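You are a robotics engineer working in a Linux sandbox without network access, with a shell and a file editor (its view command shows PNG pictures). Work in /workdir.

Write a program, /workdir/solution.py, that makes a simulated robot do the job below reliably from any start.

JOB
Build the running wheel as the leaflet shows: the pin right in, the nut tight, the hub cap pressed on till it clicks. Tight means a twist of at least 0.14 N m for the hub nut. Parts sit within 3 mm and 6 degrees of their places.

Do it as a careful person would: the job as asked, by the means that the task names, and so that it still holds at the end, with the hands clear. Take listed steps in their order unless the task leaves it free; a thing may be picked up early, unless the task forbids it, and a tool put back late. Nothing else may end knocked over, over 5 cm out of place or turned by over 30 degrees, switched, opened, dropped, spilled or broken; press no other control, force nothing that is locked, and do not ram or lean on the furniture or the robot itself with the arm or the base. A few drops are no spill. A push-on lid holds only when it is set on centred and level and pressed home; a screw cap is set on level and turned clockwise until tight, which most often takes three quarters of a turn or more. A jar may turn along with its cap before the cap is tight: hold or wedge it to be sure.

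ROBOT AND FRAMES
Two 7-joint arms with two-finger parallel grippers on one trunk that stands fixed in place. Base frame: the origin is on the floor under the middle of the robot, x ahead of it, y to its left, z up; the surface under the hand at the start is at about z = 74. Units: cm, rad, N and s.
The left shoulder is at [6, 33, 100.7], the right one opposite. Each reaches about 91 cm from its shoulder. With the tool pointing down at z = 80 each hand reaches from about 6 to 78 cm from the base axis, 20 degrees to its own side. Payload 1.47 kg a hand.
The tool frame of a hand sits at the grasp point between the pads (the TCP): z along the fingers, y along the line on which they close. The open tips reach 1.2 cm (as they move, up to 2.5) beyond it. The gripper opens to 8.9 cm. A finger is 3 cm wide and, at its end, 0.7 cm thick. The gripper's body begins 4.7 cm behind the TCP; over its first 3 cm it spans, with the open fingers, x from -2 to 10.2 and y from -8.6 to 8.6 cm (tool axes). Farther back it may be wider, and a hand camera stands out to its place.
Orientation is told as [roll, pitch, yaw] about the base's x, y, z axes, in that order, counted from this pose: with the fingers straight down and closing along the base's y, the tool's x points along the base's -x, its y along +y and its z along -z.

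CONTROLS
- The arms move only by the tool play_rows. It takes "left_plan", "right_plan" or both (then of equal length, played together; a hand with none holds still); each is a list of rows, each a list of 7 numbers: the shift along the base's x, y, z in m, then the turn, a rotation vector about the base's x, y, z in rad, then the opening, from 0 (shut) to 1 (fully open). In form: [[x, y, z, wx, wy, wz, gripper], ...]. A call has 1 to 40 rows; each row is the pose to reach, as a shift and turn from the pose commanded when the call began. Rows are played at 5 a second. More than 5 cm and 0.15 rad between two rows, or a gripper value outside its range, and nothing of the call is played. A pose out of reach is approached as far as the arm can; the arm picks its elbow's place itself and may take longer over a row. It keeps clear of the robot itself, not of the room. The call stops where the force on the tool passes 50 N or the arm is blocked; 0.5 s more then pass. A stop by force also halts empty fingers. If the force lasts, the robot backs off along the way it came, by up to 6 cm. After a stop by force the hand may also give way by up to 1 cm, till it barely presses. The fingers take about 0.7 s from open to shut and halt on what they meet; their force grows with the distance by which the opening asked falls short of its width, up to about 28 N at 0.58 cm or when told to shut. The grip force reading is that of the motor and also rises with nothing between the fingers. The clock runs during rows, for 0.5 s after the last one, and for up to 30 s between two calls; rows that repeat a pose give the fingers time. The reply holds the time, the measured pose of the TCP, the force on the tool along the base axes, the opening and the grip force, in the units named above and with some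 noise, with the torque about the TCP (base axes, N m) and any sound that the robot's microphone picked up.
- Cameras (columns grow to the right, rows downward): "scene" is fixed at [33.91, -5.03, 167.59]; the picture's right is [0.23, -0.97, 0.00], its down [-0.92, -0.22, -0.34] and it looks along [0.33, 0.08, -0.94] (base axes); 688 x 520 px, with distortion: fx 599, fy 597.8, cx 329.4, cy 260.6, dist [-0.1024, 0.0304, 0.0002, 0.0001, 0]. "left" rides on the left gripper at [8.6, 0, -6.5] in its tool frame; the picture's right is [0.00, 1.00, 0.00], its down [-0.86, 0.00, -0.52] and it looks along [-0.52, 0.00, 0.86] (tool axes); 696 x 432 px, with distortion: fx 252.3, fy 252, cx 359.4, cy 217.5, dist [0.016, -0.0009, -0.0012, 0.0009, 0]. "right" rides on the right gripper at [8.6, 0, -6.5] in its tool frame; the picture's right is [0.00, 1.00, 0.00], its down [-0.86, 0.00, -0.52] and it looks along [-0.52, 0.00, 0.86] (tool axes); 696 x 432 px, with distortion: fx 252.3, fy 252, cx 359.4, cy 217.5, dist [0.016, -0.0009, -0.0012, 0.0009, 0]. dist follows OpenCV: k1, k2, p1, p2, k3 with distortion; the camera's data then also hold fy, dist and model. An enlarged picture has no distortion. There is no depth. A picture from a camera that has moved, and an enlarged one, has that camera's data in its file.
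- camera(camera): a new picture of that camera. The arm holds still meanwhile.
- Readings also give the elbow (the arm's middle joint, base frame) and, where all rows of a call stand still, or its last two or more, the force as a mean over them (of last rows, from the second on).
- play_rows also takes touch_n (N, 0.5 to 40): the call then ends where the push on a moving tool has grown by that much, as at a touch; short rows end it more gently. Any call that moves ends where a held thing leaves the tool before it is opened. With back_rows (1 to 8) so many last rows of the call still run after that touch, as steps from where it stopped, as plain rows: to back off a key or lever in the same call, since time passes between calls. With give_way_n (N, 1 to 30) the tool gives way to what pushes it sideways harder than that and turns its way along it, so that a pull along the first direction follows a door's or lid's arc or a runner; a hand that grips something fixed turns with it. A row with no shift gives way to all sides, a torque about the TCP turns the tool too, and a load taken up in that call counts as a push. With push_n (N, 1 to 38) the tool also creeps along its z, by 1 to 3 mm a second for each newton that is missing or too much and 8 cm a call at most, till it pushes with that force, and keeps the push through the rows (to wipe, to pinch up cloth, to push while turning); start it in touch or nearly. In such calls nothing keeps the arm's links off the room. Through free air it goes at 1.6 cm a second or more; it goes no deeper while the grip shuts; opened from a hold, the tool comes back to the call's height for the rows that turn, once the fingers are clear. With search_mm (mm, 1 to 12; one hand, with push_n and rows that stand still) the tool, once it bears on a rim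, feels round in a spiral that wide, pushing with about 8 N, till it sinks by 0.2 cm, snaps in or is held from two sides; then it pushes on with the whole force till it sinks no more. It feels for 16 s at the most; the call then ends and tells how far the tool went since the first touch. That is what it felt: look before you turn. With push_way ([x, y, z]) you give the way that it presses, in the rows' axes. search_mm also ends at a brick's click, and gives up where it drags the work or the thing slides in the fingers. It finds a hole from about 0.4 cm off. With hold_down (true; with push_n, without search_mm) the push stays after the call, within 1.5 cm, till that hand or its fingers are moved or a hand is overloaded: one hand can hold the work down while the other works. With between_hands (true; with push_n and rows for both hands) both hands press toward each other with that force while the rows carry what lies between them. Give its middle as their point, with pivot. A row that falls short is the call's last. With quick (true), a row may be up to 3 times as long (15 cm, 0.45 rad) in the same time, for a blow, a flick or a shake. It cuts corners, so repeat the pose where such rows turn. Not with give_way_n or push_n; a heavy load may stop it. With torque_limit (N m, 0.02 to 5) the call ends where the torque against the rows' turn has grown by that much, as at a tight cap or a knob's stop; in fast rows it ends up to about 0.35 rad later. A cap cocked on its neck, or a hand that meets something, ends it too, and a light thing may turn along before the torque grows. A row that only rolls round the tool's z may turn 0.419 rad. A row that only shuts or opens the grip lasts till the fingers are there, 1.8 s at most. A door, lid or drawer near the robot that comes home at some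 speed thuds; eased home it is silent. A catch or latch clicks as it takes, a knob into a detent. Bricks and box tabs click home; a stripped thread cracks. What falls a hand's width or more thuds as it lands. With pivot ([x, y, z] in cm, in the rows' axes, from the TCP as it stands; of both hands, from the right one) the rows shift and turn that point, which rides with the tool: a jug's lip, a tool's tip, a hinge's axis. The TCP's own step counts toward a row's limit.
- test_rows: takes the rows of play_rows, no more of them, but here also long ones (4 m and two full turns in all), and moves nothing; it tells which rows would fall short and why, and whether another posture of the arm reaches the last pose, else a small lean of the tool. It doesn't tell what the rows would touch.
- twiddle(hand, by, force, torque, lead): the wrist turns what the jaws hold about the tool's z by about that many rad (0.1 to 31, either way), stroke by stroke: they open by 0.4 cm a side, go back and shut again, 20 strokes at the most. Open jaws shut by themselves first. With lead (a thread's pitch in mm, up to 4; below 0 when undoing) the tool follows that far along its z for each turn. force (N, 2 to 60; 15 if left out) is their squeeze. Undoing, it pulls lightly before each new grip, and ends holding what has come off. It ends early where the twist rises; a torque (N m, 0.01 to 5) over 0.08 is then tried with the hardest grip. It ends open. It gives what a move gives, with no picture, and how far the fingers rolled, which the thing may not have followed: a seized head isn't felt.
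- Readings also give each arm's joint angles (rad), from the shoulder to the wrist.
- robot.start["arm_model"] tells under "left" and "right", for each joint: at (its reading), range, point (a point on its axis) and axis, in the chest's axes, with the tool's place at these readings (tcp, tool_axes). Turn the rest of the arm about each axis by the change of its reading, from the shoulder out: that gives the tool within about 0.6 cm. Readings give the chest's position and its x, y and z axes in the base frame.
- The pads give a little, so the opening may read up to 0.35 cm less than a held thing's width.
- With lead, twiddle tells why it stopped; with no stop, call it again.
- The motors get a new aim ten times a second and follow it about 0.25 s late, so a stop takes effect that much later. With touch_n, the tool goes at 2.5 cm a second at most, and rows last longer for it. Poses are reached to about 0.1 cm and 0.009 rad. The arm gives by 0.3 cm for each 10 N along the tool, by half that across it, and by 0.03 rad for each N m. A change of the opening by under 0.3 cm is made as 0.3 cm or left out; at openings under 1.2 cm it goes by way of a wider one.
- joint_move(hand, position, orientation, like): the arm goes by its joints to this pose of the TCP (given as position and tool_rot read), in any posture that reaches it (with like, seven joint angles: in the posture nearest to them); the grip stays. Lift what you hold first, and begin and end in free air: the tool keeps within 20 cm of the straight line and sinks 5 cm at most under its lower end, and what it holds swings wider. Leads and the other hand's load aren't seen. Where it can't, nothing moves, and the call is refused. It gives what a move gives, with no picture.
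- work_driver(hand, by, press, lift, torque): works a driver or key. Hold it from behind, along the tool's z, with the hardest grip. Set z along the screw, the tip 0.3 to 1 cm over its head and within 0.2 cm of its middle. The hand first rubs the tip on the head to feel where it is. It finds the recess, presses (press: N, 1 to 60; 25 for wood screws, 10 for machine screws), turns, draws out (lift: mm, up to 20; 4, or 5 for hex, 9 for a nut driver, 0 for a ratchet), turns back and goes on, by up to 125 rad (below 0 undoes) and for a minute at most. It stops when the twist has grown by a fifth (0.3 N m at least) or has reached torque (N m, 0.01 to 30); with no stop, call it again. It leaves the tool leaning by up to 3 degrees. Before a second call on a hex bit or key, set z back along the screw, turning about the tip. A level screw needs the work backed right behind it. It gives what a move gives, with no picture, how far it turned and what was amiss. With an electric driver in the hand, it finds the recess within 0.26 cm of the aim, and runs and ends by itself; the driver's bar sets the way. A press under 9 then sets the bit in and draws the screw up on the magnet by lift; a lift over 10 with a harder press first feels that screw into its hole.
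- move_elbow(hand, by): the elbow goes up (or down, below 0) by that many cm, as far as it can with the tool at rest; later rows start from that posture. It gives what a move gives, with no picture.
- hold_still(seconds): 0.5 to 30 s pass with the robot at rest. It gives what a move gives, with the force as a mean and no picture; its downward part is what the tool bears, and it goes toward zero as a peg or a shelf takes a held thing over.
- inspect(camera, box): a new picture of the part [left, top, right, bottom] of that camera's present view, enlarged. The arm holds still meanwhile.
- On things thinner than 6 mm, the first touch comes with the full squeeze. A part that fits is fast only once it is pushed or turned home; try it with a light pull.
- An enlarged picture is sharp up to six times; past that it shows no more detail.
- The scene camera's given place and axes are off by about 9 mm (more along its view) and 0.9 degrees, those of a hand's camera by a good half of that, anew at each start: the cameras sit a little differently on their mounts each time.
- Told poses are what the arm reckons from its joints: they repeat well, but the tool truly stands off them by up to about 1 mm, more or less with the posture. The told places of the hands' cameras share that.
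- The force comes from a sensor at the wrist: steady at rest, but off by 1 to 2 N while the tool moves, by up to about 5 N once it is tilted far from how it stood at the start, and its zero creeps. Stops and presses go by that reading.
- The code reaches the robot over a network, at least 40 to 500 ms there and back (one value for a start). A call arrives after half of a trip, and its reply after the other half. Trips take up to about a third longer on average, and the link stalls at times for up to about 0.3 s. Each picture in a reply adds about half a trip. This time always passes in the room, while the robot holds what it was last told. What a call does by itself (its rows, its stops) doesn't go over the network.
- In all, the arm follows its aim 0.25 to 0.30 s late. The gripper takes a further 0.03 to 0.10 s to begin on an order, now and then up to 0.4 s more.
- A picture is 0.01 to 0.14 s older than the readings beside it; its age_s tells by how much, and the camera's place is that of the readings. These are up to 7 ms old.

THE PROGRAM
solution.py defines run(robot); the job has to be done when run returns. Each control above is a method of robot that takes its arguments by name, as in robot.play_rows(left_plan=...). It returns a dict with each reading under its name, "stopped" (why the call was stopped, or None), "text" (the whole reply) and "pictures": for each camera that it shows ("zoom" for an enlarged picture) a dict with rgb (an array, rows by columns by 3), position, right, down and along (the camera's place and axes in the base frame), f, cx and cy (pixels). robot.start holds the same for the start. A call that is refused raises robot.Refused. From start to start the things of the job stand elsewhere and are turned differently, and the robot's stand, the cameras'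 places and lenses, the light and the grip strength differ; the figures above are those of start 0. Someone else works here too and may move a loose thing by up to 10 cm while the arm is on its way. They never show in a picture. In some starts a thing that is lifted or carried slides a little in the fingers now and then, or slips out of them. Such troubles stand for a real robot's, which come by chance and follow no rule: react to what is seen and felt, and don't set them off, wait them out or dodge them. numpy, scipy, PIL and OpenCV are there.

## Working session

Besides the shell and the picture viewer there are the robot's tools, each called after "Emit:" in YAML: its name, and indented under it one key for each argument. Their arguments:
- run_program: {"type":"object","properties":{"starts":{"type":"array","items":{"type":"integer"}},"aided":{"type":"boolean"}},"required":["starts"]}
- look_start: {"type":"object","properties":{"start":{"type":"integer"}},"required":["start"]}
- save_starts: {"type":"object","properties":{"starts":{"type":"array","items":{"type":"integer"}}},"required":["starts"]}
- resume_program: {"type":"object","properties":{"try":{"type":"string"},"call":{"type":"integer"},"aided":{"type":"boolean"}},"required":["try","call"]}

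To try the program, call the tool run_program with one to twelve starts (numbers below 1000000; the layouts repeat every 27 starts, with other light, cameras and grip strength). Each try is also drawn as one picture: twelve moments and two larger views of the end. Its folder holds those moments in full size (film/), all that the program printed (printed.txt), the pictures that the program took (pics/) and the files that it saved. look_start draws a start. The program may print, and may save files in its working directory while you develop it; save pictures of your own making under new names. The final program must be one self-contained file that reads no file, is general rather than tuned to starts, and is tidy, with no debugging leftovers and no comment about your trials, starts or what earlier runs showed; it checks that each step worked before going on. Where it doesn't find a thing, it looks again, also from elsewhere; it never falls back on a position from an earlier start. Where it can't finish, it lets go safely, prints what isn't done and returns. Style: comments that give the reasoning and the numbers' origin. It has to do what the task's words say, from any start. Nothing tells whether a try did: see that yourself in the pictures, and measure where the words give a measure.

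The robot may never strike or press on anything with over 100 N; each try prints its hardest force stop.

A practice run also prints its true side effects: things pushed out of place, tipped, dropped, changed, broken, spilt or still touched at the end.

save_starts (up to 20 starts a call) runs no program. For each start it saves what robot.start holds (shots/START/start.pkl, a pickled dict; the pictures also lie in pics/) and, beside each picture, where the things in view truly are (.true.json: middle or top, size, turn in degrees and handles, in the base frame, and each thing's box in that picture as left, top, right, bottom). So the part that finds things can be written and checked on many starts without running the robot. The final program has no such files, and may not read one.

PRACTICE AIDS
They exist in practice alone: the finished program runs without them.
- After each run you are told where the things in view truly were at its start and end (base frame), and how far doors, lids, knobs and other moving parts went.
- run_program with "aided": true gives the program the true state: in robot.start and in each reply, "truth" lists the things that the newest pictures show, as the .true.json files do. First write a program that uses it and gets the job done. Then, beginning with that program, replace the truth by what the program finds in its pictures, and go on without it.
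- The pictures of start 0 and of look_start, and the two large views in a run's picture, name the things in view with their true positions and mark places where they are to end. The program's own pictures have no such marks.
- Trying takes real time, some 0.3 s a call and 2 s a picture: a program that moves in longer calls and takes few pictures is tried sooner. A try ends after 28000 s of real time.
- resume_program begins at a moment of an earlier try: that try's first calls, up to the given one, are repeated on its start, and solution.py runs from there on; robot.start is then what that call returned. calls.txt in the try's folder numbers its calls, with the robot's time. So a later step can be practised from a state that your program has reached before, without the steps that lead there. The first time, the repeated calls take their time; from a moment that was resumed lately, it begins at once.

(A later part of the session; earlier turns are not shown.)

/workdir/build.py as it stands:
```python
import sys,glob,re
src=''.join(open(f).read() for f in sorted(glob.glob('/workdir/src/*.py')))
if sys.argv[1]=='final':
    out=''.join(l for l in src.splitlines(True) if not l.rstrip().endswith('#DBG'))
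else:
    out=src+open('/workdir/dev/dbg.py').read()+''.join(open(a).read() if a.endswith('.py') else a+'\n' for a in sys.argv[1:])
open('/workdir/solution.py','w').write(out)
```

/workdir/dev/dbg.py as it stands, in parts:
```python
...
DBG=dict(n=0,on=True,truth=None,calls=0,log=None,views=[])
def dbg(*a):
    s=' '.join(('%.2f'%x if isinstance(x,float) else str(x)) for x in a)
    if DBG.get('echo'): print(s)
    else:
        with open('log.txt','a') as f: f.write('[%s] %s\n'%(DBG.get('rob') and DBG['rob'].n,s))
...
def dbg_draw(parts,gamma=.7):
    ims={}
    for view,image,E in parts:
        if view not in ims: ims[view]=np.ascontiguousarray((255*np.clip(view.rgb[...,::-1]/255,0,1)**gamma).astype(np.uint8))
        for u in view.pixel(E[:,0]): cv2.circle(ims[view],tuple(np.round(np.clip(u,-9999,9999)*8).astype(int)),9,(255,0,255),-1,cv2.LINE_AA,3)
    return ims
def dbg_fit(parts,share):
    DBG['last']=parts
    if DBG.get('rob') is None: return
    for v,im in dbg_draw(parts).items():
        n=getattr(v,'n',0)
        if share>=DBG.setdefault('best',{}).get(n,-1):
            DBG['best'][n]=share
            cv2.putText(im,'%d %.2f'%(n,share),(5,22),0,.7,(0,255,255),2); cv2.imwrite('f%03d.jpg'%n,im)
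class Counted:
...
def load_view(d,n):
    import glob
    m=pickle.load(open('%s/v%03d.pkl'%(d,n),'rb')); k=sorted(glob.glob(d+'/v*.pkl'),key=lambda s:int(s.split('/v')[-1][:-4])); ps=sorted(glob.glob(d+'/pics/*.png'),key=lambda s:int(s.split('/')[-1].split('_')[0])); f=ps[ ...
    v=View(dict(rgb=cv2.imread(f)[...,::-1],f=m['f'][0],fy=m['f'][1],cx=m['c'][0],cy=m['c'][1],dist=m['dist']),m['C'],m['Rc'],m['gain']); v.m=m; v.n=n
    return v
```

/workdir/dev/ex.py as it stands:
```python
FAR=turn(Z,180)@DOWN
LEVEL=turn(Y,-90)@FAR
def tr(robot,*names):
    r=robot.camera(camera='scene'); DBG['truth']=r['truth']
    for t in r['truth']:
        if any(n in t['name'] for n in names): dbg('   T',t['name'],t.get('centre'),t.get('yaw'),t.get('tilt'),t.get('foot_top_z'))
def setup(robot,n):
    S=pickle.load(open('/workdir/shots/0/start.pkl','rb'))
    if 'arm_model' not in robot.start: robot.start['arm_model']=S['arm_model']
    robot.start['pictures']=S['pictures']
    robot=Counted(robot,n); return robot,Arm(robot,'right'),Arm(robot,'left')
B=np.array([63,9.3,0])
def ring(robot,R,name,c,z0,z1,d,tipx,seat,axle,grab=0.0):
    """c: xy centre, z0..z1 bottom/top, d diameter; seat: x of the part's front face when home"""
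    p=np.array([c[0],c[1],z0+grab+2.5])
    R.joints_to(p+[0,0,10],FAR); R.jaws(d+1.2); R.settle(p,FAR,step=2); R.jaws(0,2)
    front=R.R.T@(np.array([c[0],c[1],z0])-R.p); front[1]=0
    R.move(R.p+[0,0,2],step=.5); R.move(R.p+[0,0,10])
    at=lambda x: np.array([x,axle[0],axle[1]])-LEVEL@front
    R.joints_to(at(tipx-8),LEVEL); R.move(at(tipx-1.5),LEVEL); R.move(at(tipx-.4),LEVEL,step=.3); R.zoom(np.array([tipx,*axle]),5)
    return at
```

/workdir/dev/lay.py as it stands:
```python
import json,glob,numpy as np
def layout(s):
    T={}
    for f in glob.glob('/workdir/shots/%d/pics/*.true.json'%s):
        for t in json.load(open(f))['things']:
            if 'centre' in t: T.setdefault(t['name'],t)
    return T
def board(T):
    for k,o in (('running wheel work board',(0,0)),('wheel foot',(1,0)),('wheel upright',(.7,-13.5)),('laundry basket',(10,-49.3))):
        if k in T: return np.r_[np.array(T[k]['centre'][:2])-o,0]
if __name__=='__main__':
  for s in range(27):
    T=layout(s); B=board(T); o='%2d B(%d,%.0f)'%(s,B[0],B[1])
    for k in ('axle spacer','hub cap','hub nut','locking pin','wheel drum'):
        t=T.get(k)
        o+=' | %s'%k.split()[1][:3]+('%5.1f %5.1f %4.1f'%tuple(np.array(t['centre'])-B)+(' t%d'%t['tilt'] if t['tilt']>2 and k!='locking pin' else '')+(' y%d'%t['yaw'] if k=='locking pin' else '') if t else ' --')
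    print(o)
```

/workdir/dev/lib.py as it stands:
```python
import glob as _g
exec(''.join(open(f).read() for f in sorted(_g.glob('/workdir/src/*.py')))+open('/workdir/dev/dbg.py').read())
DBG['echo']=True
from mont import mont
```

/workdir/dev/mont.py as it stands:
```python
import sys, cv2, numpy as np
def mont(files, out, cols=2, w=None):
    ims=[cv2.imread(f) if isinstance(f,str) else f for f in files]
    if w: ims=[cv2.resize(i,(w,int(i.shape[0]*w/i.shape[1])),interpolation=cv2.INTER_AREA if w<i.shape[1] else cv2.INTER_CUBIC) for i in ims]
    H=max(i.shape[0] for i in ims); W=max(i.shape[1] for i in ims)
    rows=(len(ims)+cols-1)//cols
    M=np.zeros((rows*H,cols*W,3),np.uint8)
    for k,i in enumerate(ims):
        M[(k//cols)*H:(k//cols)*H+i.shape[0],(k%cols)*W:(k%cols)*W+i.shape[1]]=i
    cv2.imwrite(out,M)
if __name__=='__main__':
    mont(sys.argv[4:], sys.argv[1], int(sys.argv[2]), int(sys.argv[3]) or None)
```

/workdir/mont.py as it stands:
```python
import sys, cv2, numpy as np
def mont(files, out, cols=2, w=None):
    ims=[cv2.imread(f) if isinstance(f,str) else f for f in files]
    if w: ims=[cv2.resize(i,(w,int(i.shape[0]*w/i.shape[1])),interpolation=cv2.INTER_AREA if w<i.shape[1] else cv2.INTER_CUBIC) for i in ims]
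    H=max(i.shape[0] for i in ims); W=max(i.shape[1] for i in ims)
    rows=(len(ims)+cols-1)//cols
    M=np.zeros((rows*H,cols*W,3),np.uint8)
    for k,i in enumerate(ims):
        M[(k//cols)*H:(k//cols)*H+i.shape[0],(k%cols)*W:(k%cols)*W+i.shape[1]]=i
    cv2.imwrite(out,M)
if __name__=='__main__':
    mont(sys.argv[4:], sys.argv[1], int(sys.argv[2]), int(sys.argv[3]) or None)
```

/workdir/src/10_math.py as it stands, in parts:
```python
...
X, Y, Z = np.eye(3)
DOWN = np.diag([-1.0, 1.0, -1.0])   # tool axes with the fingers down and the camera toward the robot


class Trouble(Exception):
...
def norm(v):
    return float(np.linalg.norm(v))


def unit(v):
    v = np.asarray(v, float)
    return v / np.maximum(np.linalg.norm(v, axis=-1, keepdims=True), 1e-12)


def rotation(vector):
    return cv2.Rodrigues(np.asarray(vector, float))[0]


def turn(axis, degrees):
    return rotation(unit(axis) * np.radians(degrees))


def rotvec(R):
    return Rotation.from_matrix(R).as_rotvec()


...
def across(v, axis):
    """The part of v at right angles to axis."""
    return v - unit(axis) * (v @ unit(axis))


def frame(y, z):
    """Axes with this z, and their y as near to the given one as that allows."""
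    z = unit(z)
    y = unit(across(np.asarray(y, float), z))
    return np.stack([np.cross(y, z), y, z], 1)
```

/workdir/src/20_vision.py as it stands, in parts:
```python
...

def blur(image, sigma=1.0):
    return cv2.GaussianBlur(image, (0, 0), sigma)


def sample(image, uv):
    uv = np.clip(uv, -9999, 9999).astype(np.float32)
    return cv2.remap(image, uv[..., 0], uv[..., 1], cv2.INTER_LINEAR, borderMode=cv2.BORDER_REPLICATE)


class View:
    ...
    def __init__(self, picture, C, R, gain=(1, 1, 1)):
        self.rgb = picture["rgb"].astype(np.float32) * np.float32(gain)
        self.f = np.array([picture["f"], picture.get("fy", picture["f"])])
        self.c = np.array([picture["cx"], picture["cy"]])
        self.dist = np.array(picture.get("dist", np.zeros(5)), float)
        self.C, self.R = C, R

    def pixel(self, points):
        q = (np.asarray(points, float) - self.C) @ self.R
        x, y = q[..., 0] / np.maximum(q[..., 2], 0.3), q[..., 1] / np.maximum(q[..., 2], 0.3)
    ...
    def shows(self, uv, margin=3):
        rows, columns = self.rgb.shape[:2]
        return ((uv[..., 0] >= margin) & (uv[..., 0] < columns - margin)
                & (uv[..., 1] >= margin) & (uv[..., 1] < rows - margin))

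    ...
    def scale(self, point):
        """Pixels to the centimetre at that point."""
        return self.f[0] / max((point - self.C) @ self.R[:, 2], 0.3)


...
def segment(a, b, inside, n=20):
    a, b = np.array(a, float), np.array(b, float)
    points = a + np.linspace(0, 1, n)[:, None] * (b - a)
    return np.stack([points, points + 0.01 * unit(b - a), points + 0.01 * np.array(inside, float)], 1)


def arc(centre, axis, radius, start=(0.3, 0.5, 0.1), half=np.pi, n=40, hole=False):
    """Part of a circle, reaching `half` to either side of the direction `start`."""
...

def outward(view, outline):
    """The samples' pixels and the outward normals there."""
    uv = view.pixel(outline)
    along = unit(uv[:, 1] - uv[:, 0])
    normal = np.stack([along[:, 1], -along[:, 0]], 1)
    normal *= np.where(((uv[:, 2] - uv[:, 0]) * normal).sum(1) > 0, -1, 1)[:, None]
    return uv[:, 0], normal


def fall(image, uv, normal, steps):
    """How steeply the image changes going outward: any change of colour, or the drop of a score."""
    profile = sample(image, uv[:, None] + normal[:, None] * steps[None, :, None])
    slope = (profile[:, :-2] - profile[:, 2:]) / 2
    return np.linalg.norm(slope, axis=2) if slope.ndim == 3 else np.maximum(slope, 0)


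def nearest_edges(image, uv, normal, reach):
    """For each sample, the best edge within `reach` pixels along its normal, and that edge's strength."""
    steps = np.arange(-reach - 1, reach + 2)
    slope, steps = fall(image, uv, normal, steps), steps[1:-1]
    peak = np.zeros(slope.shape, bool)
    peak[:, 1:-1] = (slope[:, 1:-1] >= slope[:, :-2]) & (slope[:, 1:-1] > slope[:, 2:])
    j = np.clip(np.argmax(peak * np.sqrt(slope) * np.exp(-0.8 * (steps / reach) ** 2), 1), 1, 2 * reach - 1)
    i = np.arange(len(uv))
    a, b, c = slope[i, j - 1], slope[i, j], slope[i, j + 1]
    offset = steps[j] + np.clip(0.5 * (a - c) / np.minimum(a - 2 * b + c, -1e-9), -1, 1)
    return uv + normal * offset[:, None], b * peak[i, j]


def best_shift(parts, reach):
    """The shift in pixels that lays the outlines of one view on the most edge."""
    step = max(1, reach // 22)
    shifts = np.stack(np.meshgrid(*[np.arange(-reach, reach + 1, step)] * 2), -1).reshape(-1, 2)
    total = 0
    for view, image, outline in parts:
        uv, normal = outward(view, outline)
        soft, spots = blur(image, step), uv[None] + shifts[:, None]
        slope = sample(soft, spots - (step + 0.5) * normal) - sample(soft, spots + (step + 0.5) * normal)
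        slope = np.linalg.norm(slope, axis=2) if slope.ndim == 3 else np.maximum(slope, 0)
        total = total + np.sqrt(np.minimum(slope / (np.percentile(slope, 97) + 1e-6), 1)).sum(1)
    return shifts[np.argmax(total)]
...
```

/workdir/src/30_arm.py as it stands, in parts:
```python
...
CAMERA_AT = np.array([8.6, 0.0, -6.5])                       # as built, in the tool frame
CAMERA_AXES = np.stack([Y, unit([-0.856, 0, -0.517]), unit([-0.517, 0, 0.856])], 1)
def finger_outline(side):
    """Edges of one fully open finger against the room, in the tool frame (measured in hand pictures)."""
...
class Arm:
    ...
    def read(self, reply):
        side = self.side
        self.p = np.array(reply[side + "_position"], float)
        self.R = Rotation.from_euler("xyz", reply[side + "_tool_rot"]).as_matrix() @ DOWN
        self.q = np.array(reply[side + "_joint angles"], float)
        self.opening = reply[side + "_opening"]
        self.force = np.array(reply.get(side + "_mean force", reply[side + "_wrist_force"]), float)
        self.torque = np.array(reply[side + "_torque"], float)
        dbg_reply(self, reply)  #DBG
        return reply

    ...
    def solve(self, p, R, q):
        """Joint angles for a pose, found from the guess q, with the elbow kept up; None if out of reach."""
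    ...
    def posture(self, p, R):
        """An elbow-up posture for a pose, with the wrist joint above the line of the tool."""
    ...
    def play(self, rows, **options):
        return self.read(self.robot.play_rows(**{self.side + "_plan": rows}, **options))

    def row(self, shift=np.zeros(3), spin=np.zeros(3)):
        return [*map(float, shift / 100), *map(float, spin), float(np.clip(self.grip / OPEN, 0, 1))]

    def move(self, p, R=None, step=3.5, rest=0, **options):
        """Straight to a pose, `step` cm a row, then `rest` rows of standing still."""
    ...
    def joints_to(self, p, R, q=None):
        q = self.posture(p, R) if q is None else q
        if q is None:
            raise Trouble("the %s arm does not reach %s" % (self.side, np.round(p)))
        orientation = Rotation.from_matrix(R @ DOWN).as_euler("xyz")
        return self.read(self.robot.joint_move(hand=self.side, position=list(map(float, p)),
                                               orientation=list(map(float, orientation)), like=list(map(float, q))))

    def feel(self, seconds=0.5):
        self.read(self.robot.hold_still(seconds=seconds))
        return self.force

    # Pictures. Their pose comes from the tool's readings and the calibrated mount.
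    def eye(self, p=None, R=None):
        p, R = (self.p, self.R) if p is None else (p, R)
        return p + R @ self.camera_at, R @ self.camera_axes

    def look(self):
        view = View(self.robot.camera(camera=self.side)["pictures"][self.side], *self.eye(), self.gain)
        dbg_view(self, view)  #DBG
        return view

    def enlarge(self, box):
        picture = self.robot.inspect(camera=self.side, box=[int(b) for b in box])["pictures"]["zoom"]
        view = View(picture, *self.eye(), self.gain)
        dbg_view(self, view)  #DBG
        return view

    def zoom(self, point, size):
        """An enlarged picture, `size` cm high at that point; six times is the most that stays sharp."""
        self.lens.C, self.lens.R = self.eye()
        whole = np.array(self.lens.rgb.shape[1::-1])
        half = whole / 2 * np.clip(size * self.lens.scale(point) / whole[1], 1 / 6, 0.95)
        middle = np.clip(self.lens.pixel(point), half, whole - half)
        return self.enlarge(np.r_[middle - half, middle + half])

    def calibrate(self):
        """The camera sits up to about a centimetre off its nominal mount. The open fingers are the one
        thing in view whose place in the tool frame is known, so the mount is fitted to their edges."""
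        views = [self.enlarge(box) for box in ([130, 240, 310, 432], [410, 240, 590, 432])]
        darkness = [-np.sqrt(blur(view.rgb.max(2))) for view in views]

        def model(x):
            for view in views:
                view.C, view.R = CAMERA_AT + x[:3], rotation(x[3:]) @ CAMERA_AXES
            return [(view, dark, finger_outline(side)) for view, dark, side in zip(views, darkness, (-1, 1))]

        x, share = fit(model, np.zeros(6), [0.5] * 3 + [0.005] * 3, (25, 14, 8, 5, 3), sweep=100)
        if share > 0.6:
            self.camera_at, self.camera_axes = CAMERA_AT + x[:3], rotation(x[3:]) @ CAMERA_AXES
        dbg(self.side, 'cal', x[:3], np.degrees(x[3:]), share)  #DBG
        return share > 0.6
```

```bash
cd /workdir
python3 - <<'E'
s=open('src/20_vision.py').read()
s=s[:s.index("def outward(view")]
s=s.replace("""        self.C, self.R = C, R

""","""        self.C, self.R = C, R
        self.tones = blur(np.sqrt(self.rgb))   # the root lets edges in shadow count as well

""")
s+='''def outward(view, outline):
    """The samples' pixels and the outward normals there."""
    uv = view.pixel(outline)
    along = unit(uv[:, 1] - uv[:, 0])
    normal = np.stack([along[:, 1], -along[:, 0]], 1)
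    normal *= np.where(((uv[:, 2] - uv[:, 0]) * normal).sum(1) > 0, -1, 1)[:, None]
    return uv[:, 0], normal


def strength(change):
    """In a colour picture any change is an edge; in a score picture only a drop going outward."""
    return np.linalg.norm(change, axis=2) if change.ndim == 3 else np.maximum(change, 0)


def nearest_edges(image, uv, normal, reach):
    """For each sample, the best edge within `reach` pixels along its normal, and that edge's strength."""
    steps = np.arange(-reach - 1, reach + 2)
    along = normal[:, ::-1] * [1.5, -1.5]      # averaging along the edge quiets the grain
    profile = sum(sample(image, (uv + k * along)[:, None] + normal[:, None] * steps[:, None]) for k in (-1, 0, 1))
    slope, steps = strength(profile[:, :-2] - profile[:, 2:]) / 6, steps[1:-1]
    peak = np.zeros(slope.shape, bool)
    peak[:, 1:-1] = (slope[:, 1:-1] >= slope[:, :-2]) & (slope[:, 1:-1] > slope[:, 2:])
    j = np.clip(np.argmax(peak * np.sqrt(slope) * np.exp(-0.8 * (steps / reach) ** 2), 1), 1, 2 * reach - 1)
    i = np.arange(len(uv))
    a, b, c = slope[i, j - 1], slope[i, j], slope[i, j + 1]
    offset = steps[j] + np.clip(0.5 * (a - c) / np.minimum(a - 2 * b + c, -1e-9), -1, 1)
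    return uv + normal * offset[:, None], b * peak[i, j]


def best_shift(image, uv, normal, reach):
    """The shift in pixels that lays an outline on the most edge."""
    step = max(1, int(reach) // 16)
    shifts = np.stack(np.meshgrid(*[np.arange(-reach, reach + 1, step)] * 2), -1).reshape(-1, 2)
    soft, spots = blur(image, 0.7 * step), uv[None] + shifts[:, None]
    slope = strength(sample(soft, spots - (0.7 * step + 0.7) * normal) - sample(soft, spots + (0.7 * step + 0.7) * normal))
    return shifts[np.argmax(np.sqrt(np.minimum(slope / (np.percentile(slope, 97) + 1e-6), 1)).sum(1))]


def locate(views, edges, pose, slack, axes=np.eye(3), sweep=0, reaches=(12, 7, 4, 3), image=None):
    """Fit a rigid thing to the edges in some views. edges(view, p, R) is its outline at a pose. slack tells
    how far the true pose may be from the given one: cm along `axes`, then degrees about them. With sweep,
    each view is first searched that many cm around. Returns the pose, and the share of the outline that
    lies on an edge in the picture."""
    sigma, x = np.r_[slack[:3], np.radians(slack[3:])] + 1e-5, np.zeros(6)
    images = [view.tones if image is None else image(view) for view in views]

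    def posed(x):
        return pose[0] + axes @ x[:3], rotation(axes @ x[3:]) @ pose[1]

    for reach in [0] * bool(sweep) + list(reaches):
        (p, R), aims = posed(x), []
        for view, picture in zip(views, images):
            outline = edges(view, p, R)
            uv, normal = outward(view, outline)
            if reach:
                found, power = nearest_edges(picture, uv, normal, reach)
                weight = np.minimum(power / max(0.4 * np.median(power), FAINT), 1) ** 2
            else:
                found, weight = uv + best_shift(picture, uv, normal, round(sweep * view.scale(p))), 1
            aims.append(((outline[:, 0] - p) @ R, found, normal, weight * view.shows(uv), view.shows(uv)))
        weight, shown = [np.concatenate([aim[k] for aim in aims]) for k in (3, 4)]

        def misses(x):
            p, R = posed(x)
            return np.concatenate([((view.pixel(p + points @ R.T) - found) * normal).sum(1)
                                   for view, (points, found, normal, _, _) in zip(views, aims)])

        for _ in range(3):
            miss = misses(x)
            J = np.stack([(misses(x + 1e-4 * step) - miss) / 1e-4 for step in np.eye(6)], 1)
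            # Cauchy weights; neighbouring samples err alike, so five of them count as one.
            W = 0.2 * weight / ((max(0.6, reach / 5) if reach else 10) ** 2 + miss ** 2)
            x = x - np.linalg.solve(J.T @ (J * W[:, None]) + np.diag(sigma ** -2.0), J.T @ (W * miss) + x / sigma ** 2)
    share = np.sum((np.abs(misses(x)) < 1.5) & (weight > 0.5)) / max(shown.sum(), 0.6 * len(shown))
    dbg_fit(views, edges, posed(x), share)  #DBG
    return posed(x), float(share)
'''
s=s.replace("def blur(","FAINT = 0.07     # the least step in tone, per pixel, that is an edge and not grain\n\n\ndef blur(",1)
open('src/20_vision.py','w').write(s)

s=open('src/30_arm.py').read()
a=s.index("        darkness = ["); b=s.index("        dbg(self.side, 'cal'")
s=s[:a]+'''        for view in views:
            view.C, view.R = np.zeros(3), np.eye(3)

        def edges(view, p, R):
            return p + (finger_outline(1 if view is views[1] else -1) - CAMERA_AT) @ CAMERA_AXES @ R.T

        (p, R), share = locate(views, edges, (np.zeros(3), np.eye(3)), [0.5] * 3 + [0.3] * 3, sweep=1.4,
                               reaches=(25, 14, 8, 5, 3), image=lambda view: -view.tones.max(2))
        if share > 0.6:
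            self.camera_axes = CAMERA_AXES @ R.T
            self.camera_at = CAMERA_AT - self.camera_axes @ p
        dbg(self.side, 'cal', self.camera_at - CAMERA_AT, np.degrees(rotvec(self.camera_axes @ CAMERA_AXES.T)), share)  #DBG
        return share > 0.6
'''
open('src/30_arm.py','w').write(s)
s=open('dev/dbg.py').read()
s=s.replace("def dbg_fit(parts,share):\n","def dbg_fit(views,edges,pose,share):\n    parts=[(v,None,edges(v,*pose)) for v in views]\n")
open('dev/dbg.py','w').write(s)
E
cat > src/25_shapes.py <<'E'


# ---------------------------------------------------------------- the parts' shapes

class Turned:
    """A part that is round about its z. `corners` are (radius, height) from its bottom up; `marks` are
    (radius, height) of circles on its two faces, such as the hole. Sizes are from enlarged pictures."""

    def __init__(self, name, corners, marks):
        self.name, self.corners, self.marks = name, np.array(corners, float), marks
        self.radius, self.height = self.corners.max(0)

    def edges(self, view, p, R):
        axis, toward, lines = R[:, 2], view.C - p, []
        along, aside = toward @ axis, max(norm(across(toward, axis)), 1e-6)
        first = unit(across(toward, axis) + 1e-6 * R[:, 0])

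        def facing(normal, r, h):
            """How far to either side of the camera's direction a surface faces it."""
            if abs(normal[0]) < 1e-6:
                return np.pi * (normal[1] * (along - h) > 0.12 * aside)
            return np.arccos(np.clip((r - normal[1] * (along - h) / normal[0]) / aside, -1, 1))

        normals = [(0, -1), *(np.diff(self.corners, axis=0)[:, ::-1] * [1, -1]), (0, 1)]
        for k, (r, h) in enumerate(self.corners):
            half = max(facing(normals[k], r, h), facing(normals[k + 1], r, h))
            if half:
                lines.append(arc(p + h * axis, axis, r, first, half, 4 + int(15 * r * half)))
        for (r, h), (r2, h2), normal in zip(self.corners, self.corners[1:], normals[1:]):
            half = facing(normal, r, h)
            for side in (-1, 1) if 0 < half < np.pi else ():
                out = np.cos(half) * first + side * np.sin(half) * np.cross(axis, first)
                ends = p + h * axis + r * out, p + h2 * axis + r2 * out
                lines.append(segment(*ends, -out, 2 + int(7 * (h2 - h) * aside / norm(toward))))
        for r, h in self.marks:
            if facing((0, 1 if h else -1), r, h):
                lines.append(arc(p + h * axis, axis, r, first, np.pi, int(20 + 30 * r), hole=True))
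        return np.concatenate(lines)


def ring(name, radius, height, *marks):
    return Turned(name, [(radius, 0), (radius, height)], [(r, h) for r in marks for h in (0, height)])


WASHER = ring("washer", 1.29, 0.4, 0.425)
SPACER = ring("spacer", 0.795, 1.2, 0.425)
BEARING = ring("bearing", 1.095, 0.7, 0.425, 0.615, 0.903)
NUT = ring("nut", 1.43, 1.4, 0.42)
CAP = Turned("cap", [(0.895, 0), (0.895, 1.3), (0.45, 1.6)], [(0.42, 0)])
E
cat > dev/t.py <<'E'
exec(open('dev/lib.py').read())
from scipy.optimize import least_squares
def circle_fit(vs,c,axis,r,h):
    """free radius/height of one circle"""
    out=[]
    for it in range(3):
        A=[]
        for v in vs:
            E=arc(c+h*axis,axis,r,n=90); uv,n=outward(v,E); f,w=nearest_edges(v.tones,uv,n,3); A.append((v,f,n,w))
        def res(x): return np.concatenate([((v.pixel(arc(c+x[1]*axis,axis,x[0],n=90)[:,0])-f)*n).sum(1)*(w>.07) for v,f,n,w in A])
        r,h=least_squares(res,[r,h],loss='cauchy',f_scale=.5).x
    return r,h
ims=[]
for d,caps in (('runs/018_start3',([46,-11.9,75.6],turn(X,180))),('runs/018_start15',([51.7,-25.8,74.9],frame(Z,[-1,-.1,0])))):
    dy=5*(d[-2:]=='t3')
    for shape,n,p,R in ((WASHER,6,[70.5,-12.2+dy,75.7],np.eye(3)),(BEARING,10,[64.5,-12.2+dy,75.7],np.eye(3)),(NUT,14,[58.6,-11.3,74.9] if dy else [56.3,-14.5,74.9],np.eye(3)),(CAP,18,*caps)):
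        vs=[load_view(d,n),load_view(d,n+2)]; p=np.array(p,float); t=time.time()
        (q,Q),sh=locate(vs,shape.edges,(p,R),[.5,.5,.5,5,5,5],sweep=.5); t=time.time()-t
        ims+=[im[:,130:-130] for im in dbg_draw(DBG['last']).values()]
        print(shape.name,q-p,Q[:,2],'%.2f %.2fs'%(sh,t),[np.round(circle_fit(vs,q,Q[:,2],r,h),3).tolist() for r,h in [tuple(shape.corners[-1 if shape is not CAP else 0])]+[m for m in shape.marks if m[1] or shape is CAP]] )
        for v in vs:
            (q,Q),sh=locate([v],shape.edges,(p,R),[.5,.5,1,5,5,5],sweep=.5); print('     one view',q-p,Q[:,2],round(sh,2))
mont(ims,'v/a.png',4,400)
E
rm -f v/a.png; python3 dev/t.py
```

```text
washer [-0.17  0.01  0.25] [0.02 0.02 1.  ] 0.37 0.10s [[1.291, 0.394], [0.426, 0.426]]
     one view [ 0.1   0.04 -0.05] [0.03 0.   1.  ] 0.79
     one view [ 0.23 -0.13  0.07] [-0.01 -0.    1.  ] 0.58
bearing [0.04 0.06 0.04] [-0.01  0.03  1.  ] 0.54 0.14s [[1.083, 0.692], [0.403, 0.722], [0.612, 0.695], [0.895, 0.718]]
     one view [ 0.25  0.09 -0.22] [-0.02  0.01  1.  ] 0.66
     one view [ 0.14  0.05 -0.01] [-0.02  0.    1.  ] 0.63
nut [0.04 0.04 0.09] [-0.03  0.    1.  ] 0.57 0.08s [[1.444, 1.401], [0.423, 1.4]]
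     one view [0.02 0.02 0.24] [-0.07  0.01  1.  ] 0.61
     one view [-0.16  0.04  0.17] [-0.02 -0.    1.  ] 0.72
cap [-0.04  0.05  0.07] [ 0.03 -0.   -1.  ] 0.65 0.08s [[0.887, -0.005], [0.426, 0.028]]
     one view [ 0.02  0.05 -0.04] [ 0.02 -0.   -1.  ] 0.91
     one view [ 0.06 -0.    0.02] [ 0.02  0.   -1.  ] 0.68
washer [ 0.13 -0.02  0.08] [ 0.01 -0.01  1.  ] 0.58 0.08s [[1.27, 0.414], [0.424, 0.402]]
     one view [ 0.21 -0.03 -0.02] [0.02 0.   1.  ] 0.79
     one view [ 0.35  0.02 -0.02] [0. 0. 1.] 0.76
bearing [-0.19 -0.03  0.32] [-0.  0.  1.] 0.49 0.11s [[1.069, 0.669], [0.409, 0.712], [0.604, 0.673], [0.894, 0.713]]
     one view [ 0.13 -0.04 -0.08] [-0. -0.  1.] 0.66
     one view [ 0.27 -0.01  0.11] [-0.03  0.    1.  ] 0.65
nut [ 0.09 -0.03  0.16] [-0.03  0.    1.  ] 0.56 0.09s [[1.43, 1.397], [0.421, 1.397]]
     one view [ 0.1  -0.02  0.26] [-0.07  0.    1.  ] 0.61
     one view [-0.12 -0.06  0.24] [-0.02  0.    1.  ] 0.68
cap [ 0.16  0.27 -0.06] [-0.99 -0.1   0.02] 0.52 0.07s [[0.892, 0.015], [0.435, -0.001]]
     one view [ 0.15  0.27 -0.01] [-0.99 -0.1  -0.  ] 0.59
     one view [-0.17  0.3   0.03] [-0.99 -0.12  0.06] 0.53
```

View /workdir/v/a.png

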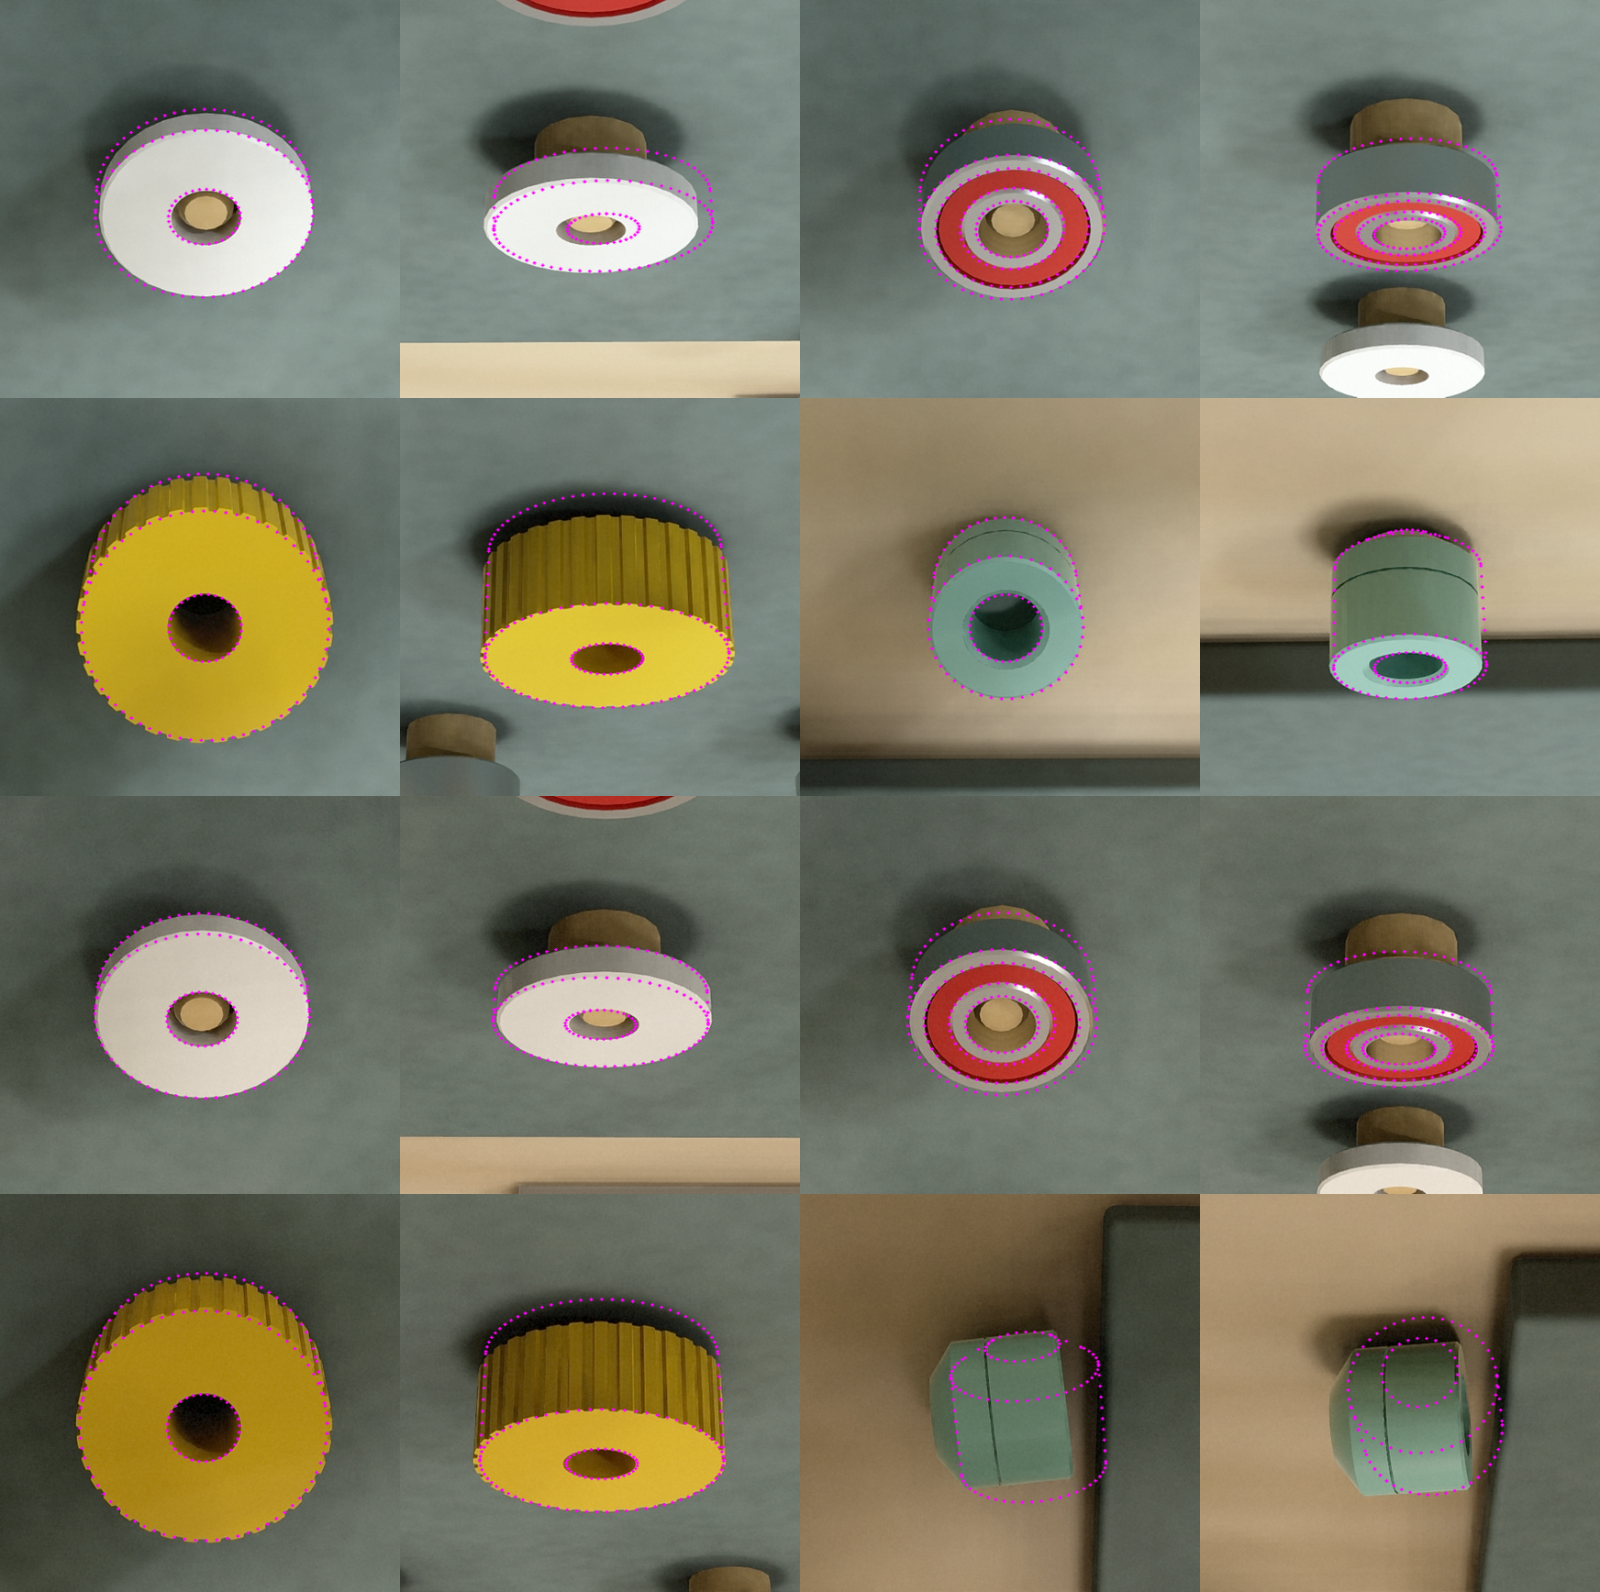

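```bash
cd /workdir && cat > dev/t2.py <<'E'
exec(open('dev/lib.py').read())
import json,glob
np.set_printoptions(precision=3)
d='runs/018_start3'
ps=sorted(glob.glob(d+'/pics/*zoom.json'))
for f,n in list(zip(ps,[2,3,6,8,10,12,14,16,18,20]))[2:]:
    j=json.load(open(f)); v=load_view(d,n); Rj=np.array([j['right'],j['down'],j['along']]).T
    print(v.m['R'].T@(np.array(j['position'])-v.m['p']), np.degrees(rotvec(v.m['R'].T@Rj@CAMERA_AXES.T)), j['f'],j['cx'],j['cy'],j.get('fy'),j.get('age_s'))
print(j)
E
python3 dev/t2.py
```

```text
[ 8.71  -0.037 -6.46 ] [-0.017 -0.067  0.012] 1515.6 350.5 9.6 None 0.043
[ 8.819  0.073 -6.481] [-0.037 -0.037 -0.155] 1514.5 338.7 15.6 None 0.05
[ 8.743 -0.082 -6.444] [ 0.046 -0.07  -0.003] 1515.6 368.5 -2.5 None 0.03
[ 8.698 -0.085 -6.494] [-0.015 -0.039 -0.07 ] 1514.5 338.7 3.7 None 0.043
[ 8.721 -0.049 -6.441] [-0.091 -0.061  0.008] 1515.6 350.5 3.6 None 0.038
[ 8.704 -0.023 -6.483] [ 0.015  0.058 -0.043] 1515.6 350.5 3.6 None 0.034
[ 8.618 -0.089 -6.451] [-0.018  0.175  0.112] 1515.6 350.5 3.6 None 0.044
[ 8.704 -0.033 -6.493] [ 0.086  0.119 -0.052] 1515.6 350.5 3.6 None 0.033
{'position': [30.75, -11.66, 82.47], 'right': [-0.001, 1.0, 0.0064], 'down': [0.5601, -0.0048, 0.8284], 'along': [0.8284, 0.0044, -0.5601], 'f': 1515.6, 'cx': 350.5, 'cy': 3.6, 'age_s': 0.033}
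```

```bash
cd /workdir && cat > dev/e3.py <<'E'
def run(robot):
    robot,R,L=setup(robot,96); L.grip=R.grip=0
    np.set_printoptions(precision=2)
    R.move(R.p-3*X); r=robot.inspect(camera='right',box=[100,100,300,300]); print([k for k in r if 'right' in k])
    cmd=None
    def go(*steps,rest=0):
        nonlocal cmd
        rows=[R.row(np.array(s,float)) for s in steps]; R.play(rows+rows[-1:]*rest)
        if cmd is None: cmd=R.p-steps[-1]
        cmd=cmd+steps[-1]; o=[R.p-cmd]
        for k in range(2): R.feel(); o.append(R.p-cmd)
        dbg('go',steps[-1],len(steps),rest,*o,np.degrees(rotvec(R.R@LEVEL.T)))
    go((-1,0,0)); go((1,0,0)); go((-1,0,0)); go((1,0,0)); go((.3,0,0)); go((.3,0,0)); go((.3,0,0)); go((.3,0,0))
    for s in ((0,0,0),(0,0,0),(0,.03,0),(0,.03,0),(0,.03,0),(0,0,.03),(0,0,.03),(0,0,.03)):
        s=np.array(s); go(s-.8*X,s-.6*X,s-.4*X,s-.2*X,s)
    for s in ((0,.1,0),(0,.1,0),(0,-.1,0),(0,0,.1),(0,0,-.1),(0,0,-.1)): go(s)
E
python3 build.py dev/ex.py dev/e3.py
```

```text
(no output)
```

Emit:
resume_program:
  try: "016_start0"
  call: 96

```text
start 0: the program ran to its end; ended at 225 s after 68 calls; force stops 0; side effects: runner upright is still touched; runner washer0 is still touched; picture: runs/019_start0/film.png
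truly, at the start (base frame, cm): wheel upright middle [63.7, -4.2, 79.8], turned -90.0 degrees; locking pin middle [47.1, -11.9, 74.6], turned -93.0 degrees; nylon washer middle [70.5, -12.2, 75.9], turned -90.0 degrees; nylon washer middle [70.5, -18.7, 75.9], turned -90.0 degrees; axle spacer middle [73.9, 11.4, 75.5], turned -72.0 degrees; ball bearing middle [64.5, -12.2, 76.0], turned -90.0 degrees; ball bearing middle [64.5, -18.7, 76.0], turned -90.0 degrees; wheel drum middle [64.1, 28.3, 78.0], turned -91.0 degrees; hub nut middle [57.0, -24.4, 75.6], turned -70.0 degrees; hub cap middle [48.8, -19.9, 75.7], turned 75.0 degrees; blue t-shirt middle [73.3, -38.7, 77.5], its own corners (two of the hem, then the upper outer ends) [[65.5, -39.4, 74.5], [72.7, -38.4, 74.5], [78.3, -48.8, 74.5], [67.9, -31.1, 74.5]], the middle of its top edge [81.8, -41.1, 74.9], 20% lying open; laundry basket middle [73.0, -40.0, 78.0], turned -90.0 degrees; wheel foot middle [64.0, 9.3, 77.1], turned -90.0 degrees; running wheel work board middle [63.0, 9.3, 75.1], turned -90.0 degrees
truly, at the end (base frame, cm): wheel upright middle [65.4, 9.1, 83.2], turned -90.0 degrees; locking pin middle [68.6, 7.9, 77.7], turned -90.0 degrees; nylon washer middle [59.0, 9.4, 88.5], turned -89.0 degrees; nylon washer middle [70.6, -18.7, 75.9], turned -90.0 degrees; axle spacer middle [73.9, 11.4, 75.5], turned -72.0 degrees; ball bearing middle [64.6, -12.2, 76.0], turned -90.0 degrees; ball bearing middle [64.6, -18.7, 76.0], turned -90.0 degrees; wheel drum middle [64.1, 28.3, 78.0], turned -91.0 degrees; hub nut middle [57.1, -24.4, 75.6], turned -70.0 degrees; hub cap middle [48.9, -19.9, 75.7], turned 75.0 degrees; wheel foot middle [64.5, 9.2, 77.1], turned -90.0 degrees;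 running wheel work board middle [63.1, 9.3, 75.1], turned -90.0 degrees; leaflet middle [92.7, 13.1, 87.3], turned -89.0 degrees
[]
```

```bash
cd /workdir && cut -c1-170 runs/019*/log.txt
```

```text
[101] go (-1, 0, 0) 1 0 [0. 0. 0.] [ 0.01  0.   -0.03] [ 0.01  0.01 -0.02] [-0.   -0.01  0.54]
[104] go (1, 0, 0) 1 0 [ 0.02 -0.03 -0.09] [ 0.02 -0.02 -0.06] [ 0.01 -0.02 -0.06] [-0.   -0.01  0.6 ]
[107] go (-1, 0, 0) 1 0 [ 0.   -0.01 -0.06] [ 0.01 -0.02 -0.06] [ 0.01 -0.02 -0.06] [0.01 0.04 0.48]
[110] go (1, 0, 0) 1 0 [ 0.02 -0.04 -0.04] [ 0.01 -0.02 -0.04] [ 0.01 -0.02 -0.04] [-0.   -0.01  0.48]
[113] go (0.3, 0, 0) 1 0 [ 0.01 -0.06 -0.03] [-0.01 -0.05 -0.02] [-0.01 -0.05 -0.02] [-0.   -0.01  0.6 ]
[116] go (0.3, 0, 0) 1 0 [ 0.    0.   -0.13] [ 0.   -0.01 -0.11] [ 0.   -0.01 -0.11] [-0.   -0.01  0.6 ]
[119] go (0.3, 0, 0) 1 0 [ 0.   -0.02 -0.07] [-0.01 -0.02 -0.05] [-0.01 -0.02 -0.06] [-0.   -0.01  0.6 ]
[122] go (0.3, 0, 0) 1 0 [-0.06  0.01 -0.05] [-0.07  0.02 -0.05] [-0.07  0.02 -0.05] [-0.   -0.01  0.54]
[125] go [0 0 0] 5 0 [-0.03  0.   -0.04] [-0.02 -0.01 -0.05] [-0.02 -0.01 -0.05] [-0.   -0.01  0.6 ]
[128] go [0 0 0] 5 0 [-0.04 -0.03 -0.06] [-0.01 -0.02 -0.05] [-0.01 -0.02 -0.04] [-0.   -0.01  0.48]
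[131] go [0.   0.03 0.  ] 5 0 [-0.04 -0.03 -0.03] [-0.06 -0.02 -0.03] [-0.06 -0.02 -0.04] [-0.   -0.01  0.6 ]
[134] go [0.   0.03 0.  ] 5 0 [-0.01 -0.03 -0.06] [-0.04 -0.01 -0.05] [-0.04 -0.01 -0.06] [0.01 0.04 0.6 ]
[137] go [0.   0.03 0.  ] 5 0 [-0.04 -0.07 -0.08] [-0.06 -0.05 -0.07] [-0.06 -0.05 -0.07] [-0.   -0.01  0.48]
[140] go [0.   0.   0.03] 5 0 [ 0.05 -0.01 -0.07] [ 0.02  0.   -0.08] [ 0.02  0.   -0.08] [-0.   -0.01  0.65]
[143] go [0.   0.   0.03] 5 0 [ 0.04  0.02 -0.07] [ 0.01  0.03 -0.08] [ 0.01  0.03 -0.08] [-0.   -0.01  0.6 ]
[146] go [0.   0.   0.03] 5 0 [ 0.02  0.   -0.01] [-0.01  0.01 -0.06] [-0.01  0.01 -0.06] [-0.   -0.01  0.6 ]
[149] go (0, 0.1, 0) 1 0 [ 0.04  0.04 -0.02] [ 0.03  0.02 -0.04] [ 0.03  0.02 -0.04] [-0.   -0.01  0.6 ]
[152] go (0, 0.1, 0) 1 0 [-0.04  0.   -0.01] [-0.04  0.   -0.02] [-0.04  0.   -0.02] [-0.   -0.01  0.6 ]
[155] go (0, -0.1, 0) 1 0 [-0.03 -0.03 -0.09] [-0.04 -0.01 -0.09] [-0.04 -0.01 -0.09] [-0.   -0.01  0.6 ]
[158] go (0, 0, 0.1) 1 0 [ 0.05  0.03 -0.05] [ 0.04  0.03 -0.06] [ 0.04  0.03 -0.06] [-0.   -0.01  0.54]
[161] go (0, 0, -0.1) 1 0 [ 0.    0.03 -0.05] [ 0.01  0.03 -0.04] [ 0.    0.03 -0.05] [-0.   -0.01  0.48]
[164] go (0, 0, -0.1) 1 0 [-0.05  0.02 -0.01] [-0.04  0.01 -0.01] [-0.04  0.01 -0.01] [-0.   -0.01  0.6 ]
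```

```bash
cd /workdir
python3 - <<'E'
s=open('src/30_arm.py').read()
s=s.replace("""        self.torque = np.array(reply[side + "_torque"], float)
""","""        self.torque = np.array(reply[side + "_torque"], float)
        self.at_rest = False
""")
s=s.replace("""        self.read(self.robot.hold_still(seconds=seconds))
        return self.force""","""        self.read(self.robot.hold_still(seconds=seconds))
        self.at_rest = True
        return self.force""")
a=s.index("    def look(self):"); b=s.index("    def enlarge(")
s=s[:a]+s[b:]
s=s.replace("""    def enlarge(self, box):
""","""    def enlarge(self, box):
        if not self.at_rest:
            self.feel()     # the arm creeps a few tenths of a millimetre just after a move
""")
open('src/30_arm.py','w').write(s)
s=open('src/10_math.py').read()
s=s.replace("toward the robot\n","toward the robot\nFAR = np.diag([1.0, -1.0, -1.0])    # the same with the camera on the far side: the middle of the wrist's range\n")
open('src/10_math.py','w').write(s)
E
cat > dev/e4.py <<'E'
def vantage(h,point,d,theta,leans):
    point=np.array(point,float); o=point-h.points[0]; az=np.degrees(np.arctan2(o[1],o[0]))
    for lean in leans:
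        R=turn(Z,az*lean/40)@turn(Y,-lean)@FAR; way=R@turn(Y,-theta)@Z; p=point-way*d-R@h.camera_at
        q=h.posture(p,R)
        if q is not None: h.joints_to(p,R,q); return True
def run(robot):
    robot=Counted(robot); R=Arm(robot,'right'); L=Arm(robot,'left'); T=list(robot.start['truth'])
    R.joints_to([45,-10,100],DOWN); L.joints_to([45,25,100],DOWN); R.calibrate(); L.calibrate()
    R.joints_to([42,-20,102],FAR); L.joints_to([42,30,102],FAR); meta=[]
    for h,pt in ((L,(47,26)),(L,(72,26)),(L,None),(R,(47,-16)),(R,(72,-16))):
        if pt is None: L.joints_to([40,42,102],FAR); continue
        vantage(h,[*pt,75],36,15,(15,25,35)); v=h.zoom(np.array([*pt,75.]),32); meta.append((v.n,'survey',None))
    R.joints_to([38,-22,105],FAR); T+=robot.camera(camera='scene')['truth']; seen=[]
    for t in T:
        if not any(k in t['name'] for k in ('washer','bearing','nut','cap','spacer','pin','upright','foot','drum')) or t['name'] in seen: continue
        seen.append(t['name']); c=np.array(t['centre']); big=any(k in t['name'] for k in ('upright','foot','drum'))
        h=L if c[1]>15 else R
        if vantage(h,c,30 if big else 22,24,(10,20,30,40)):
            v=h.zoom(c,22 if big else 11 if 'pin' in t['name'] else 6); meta.append((v.n,t['name'],t))
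        if h is L: L.joints_to([40,42,102],FAR)
    pickle.dump((meta,T),open('meta.pkl','wb'))
E
python3 build.py dev/e4.py
```

```text
(no output)
```

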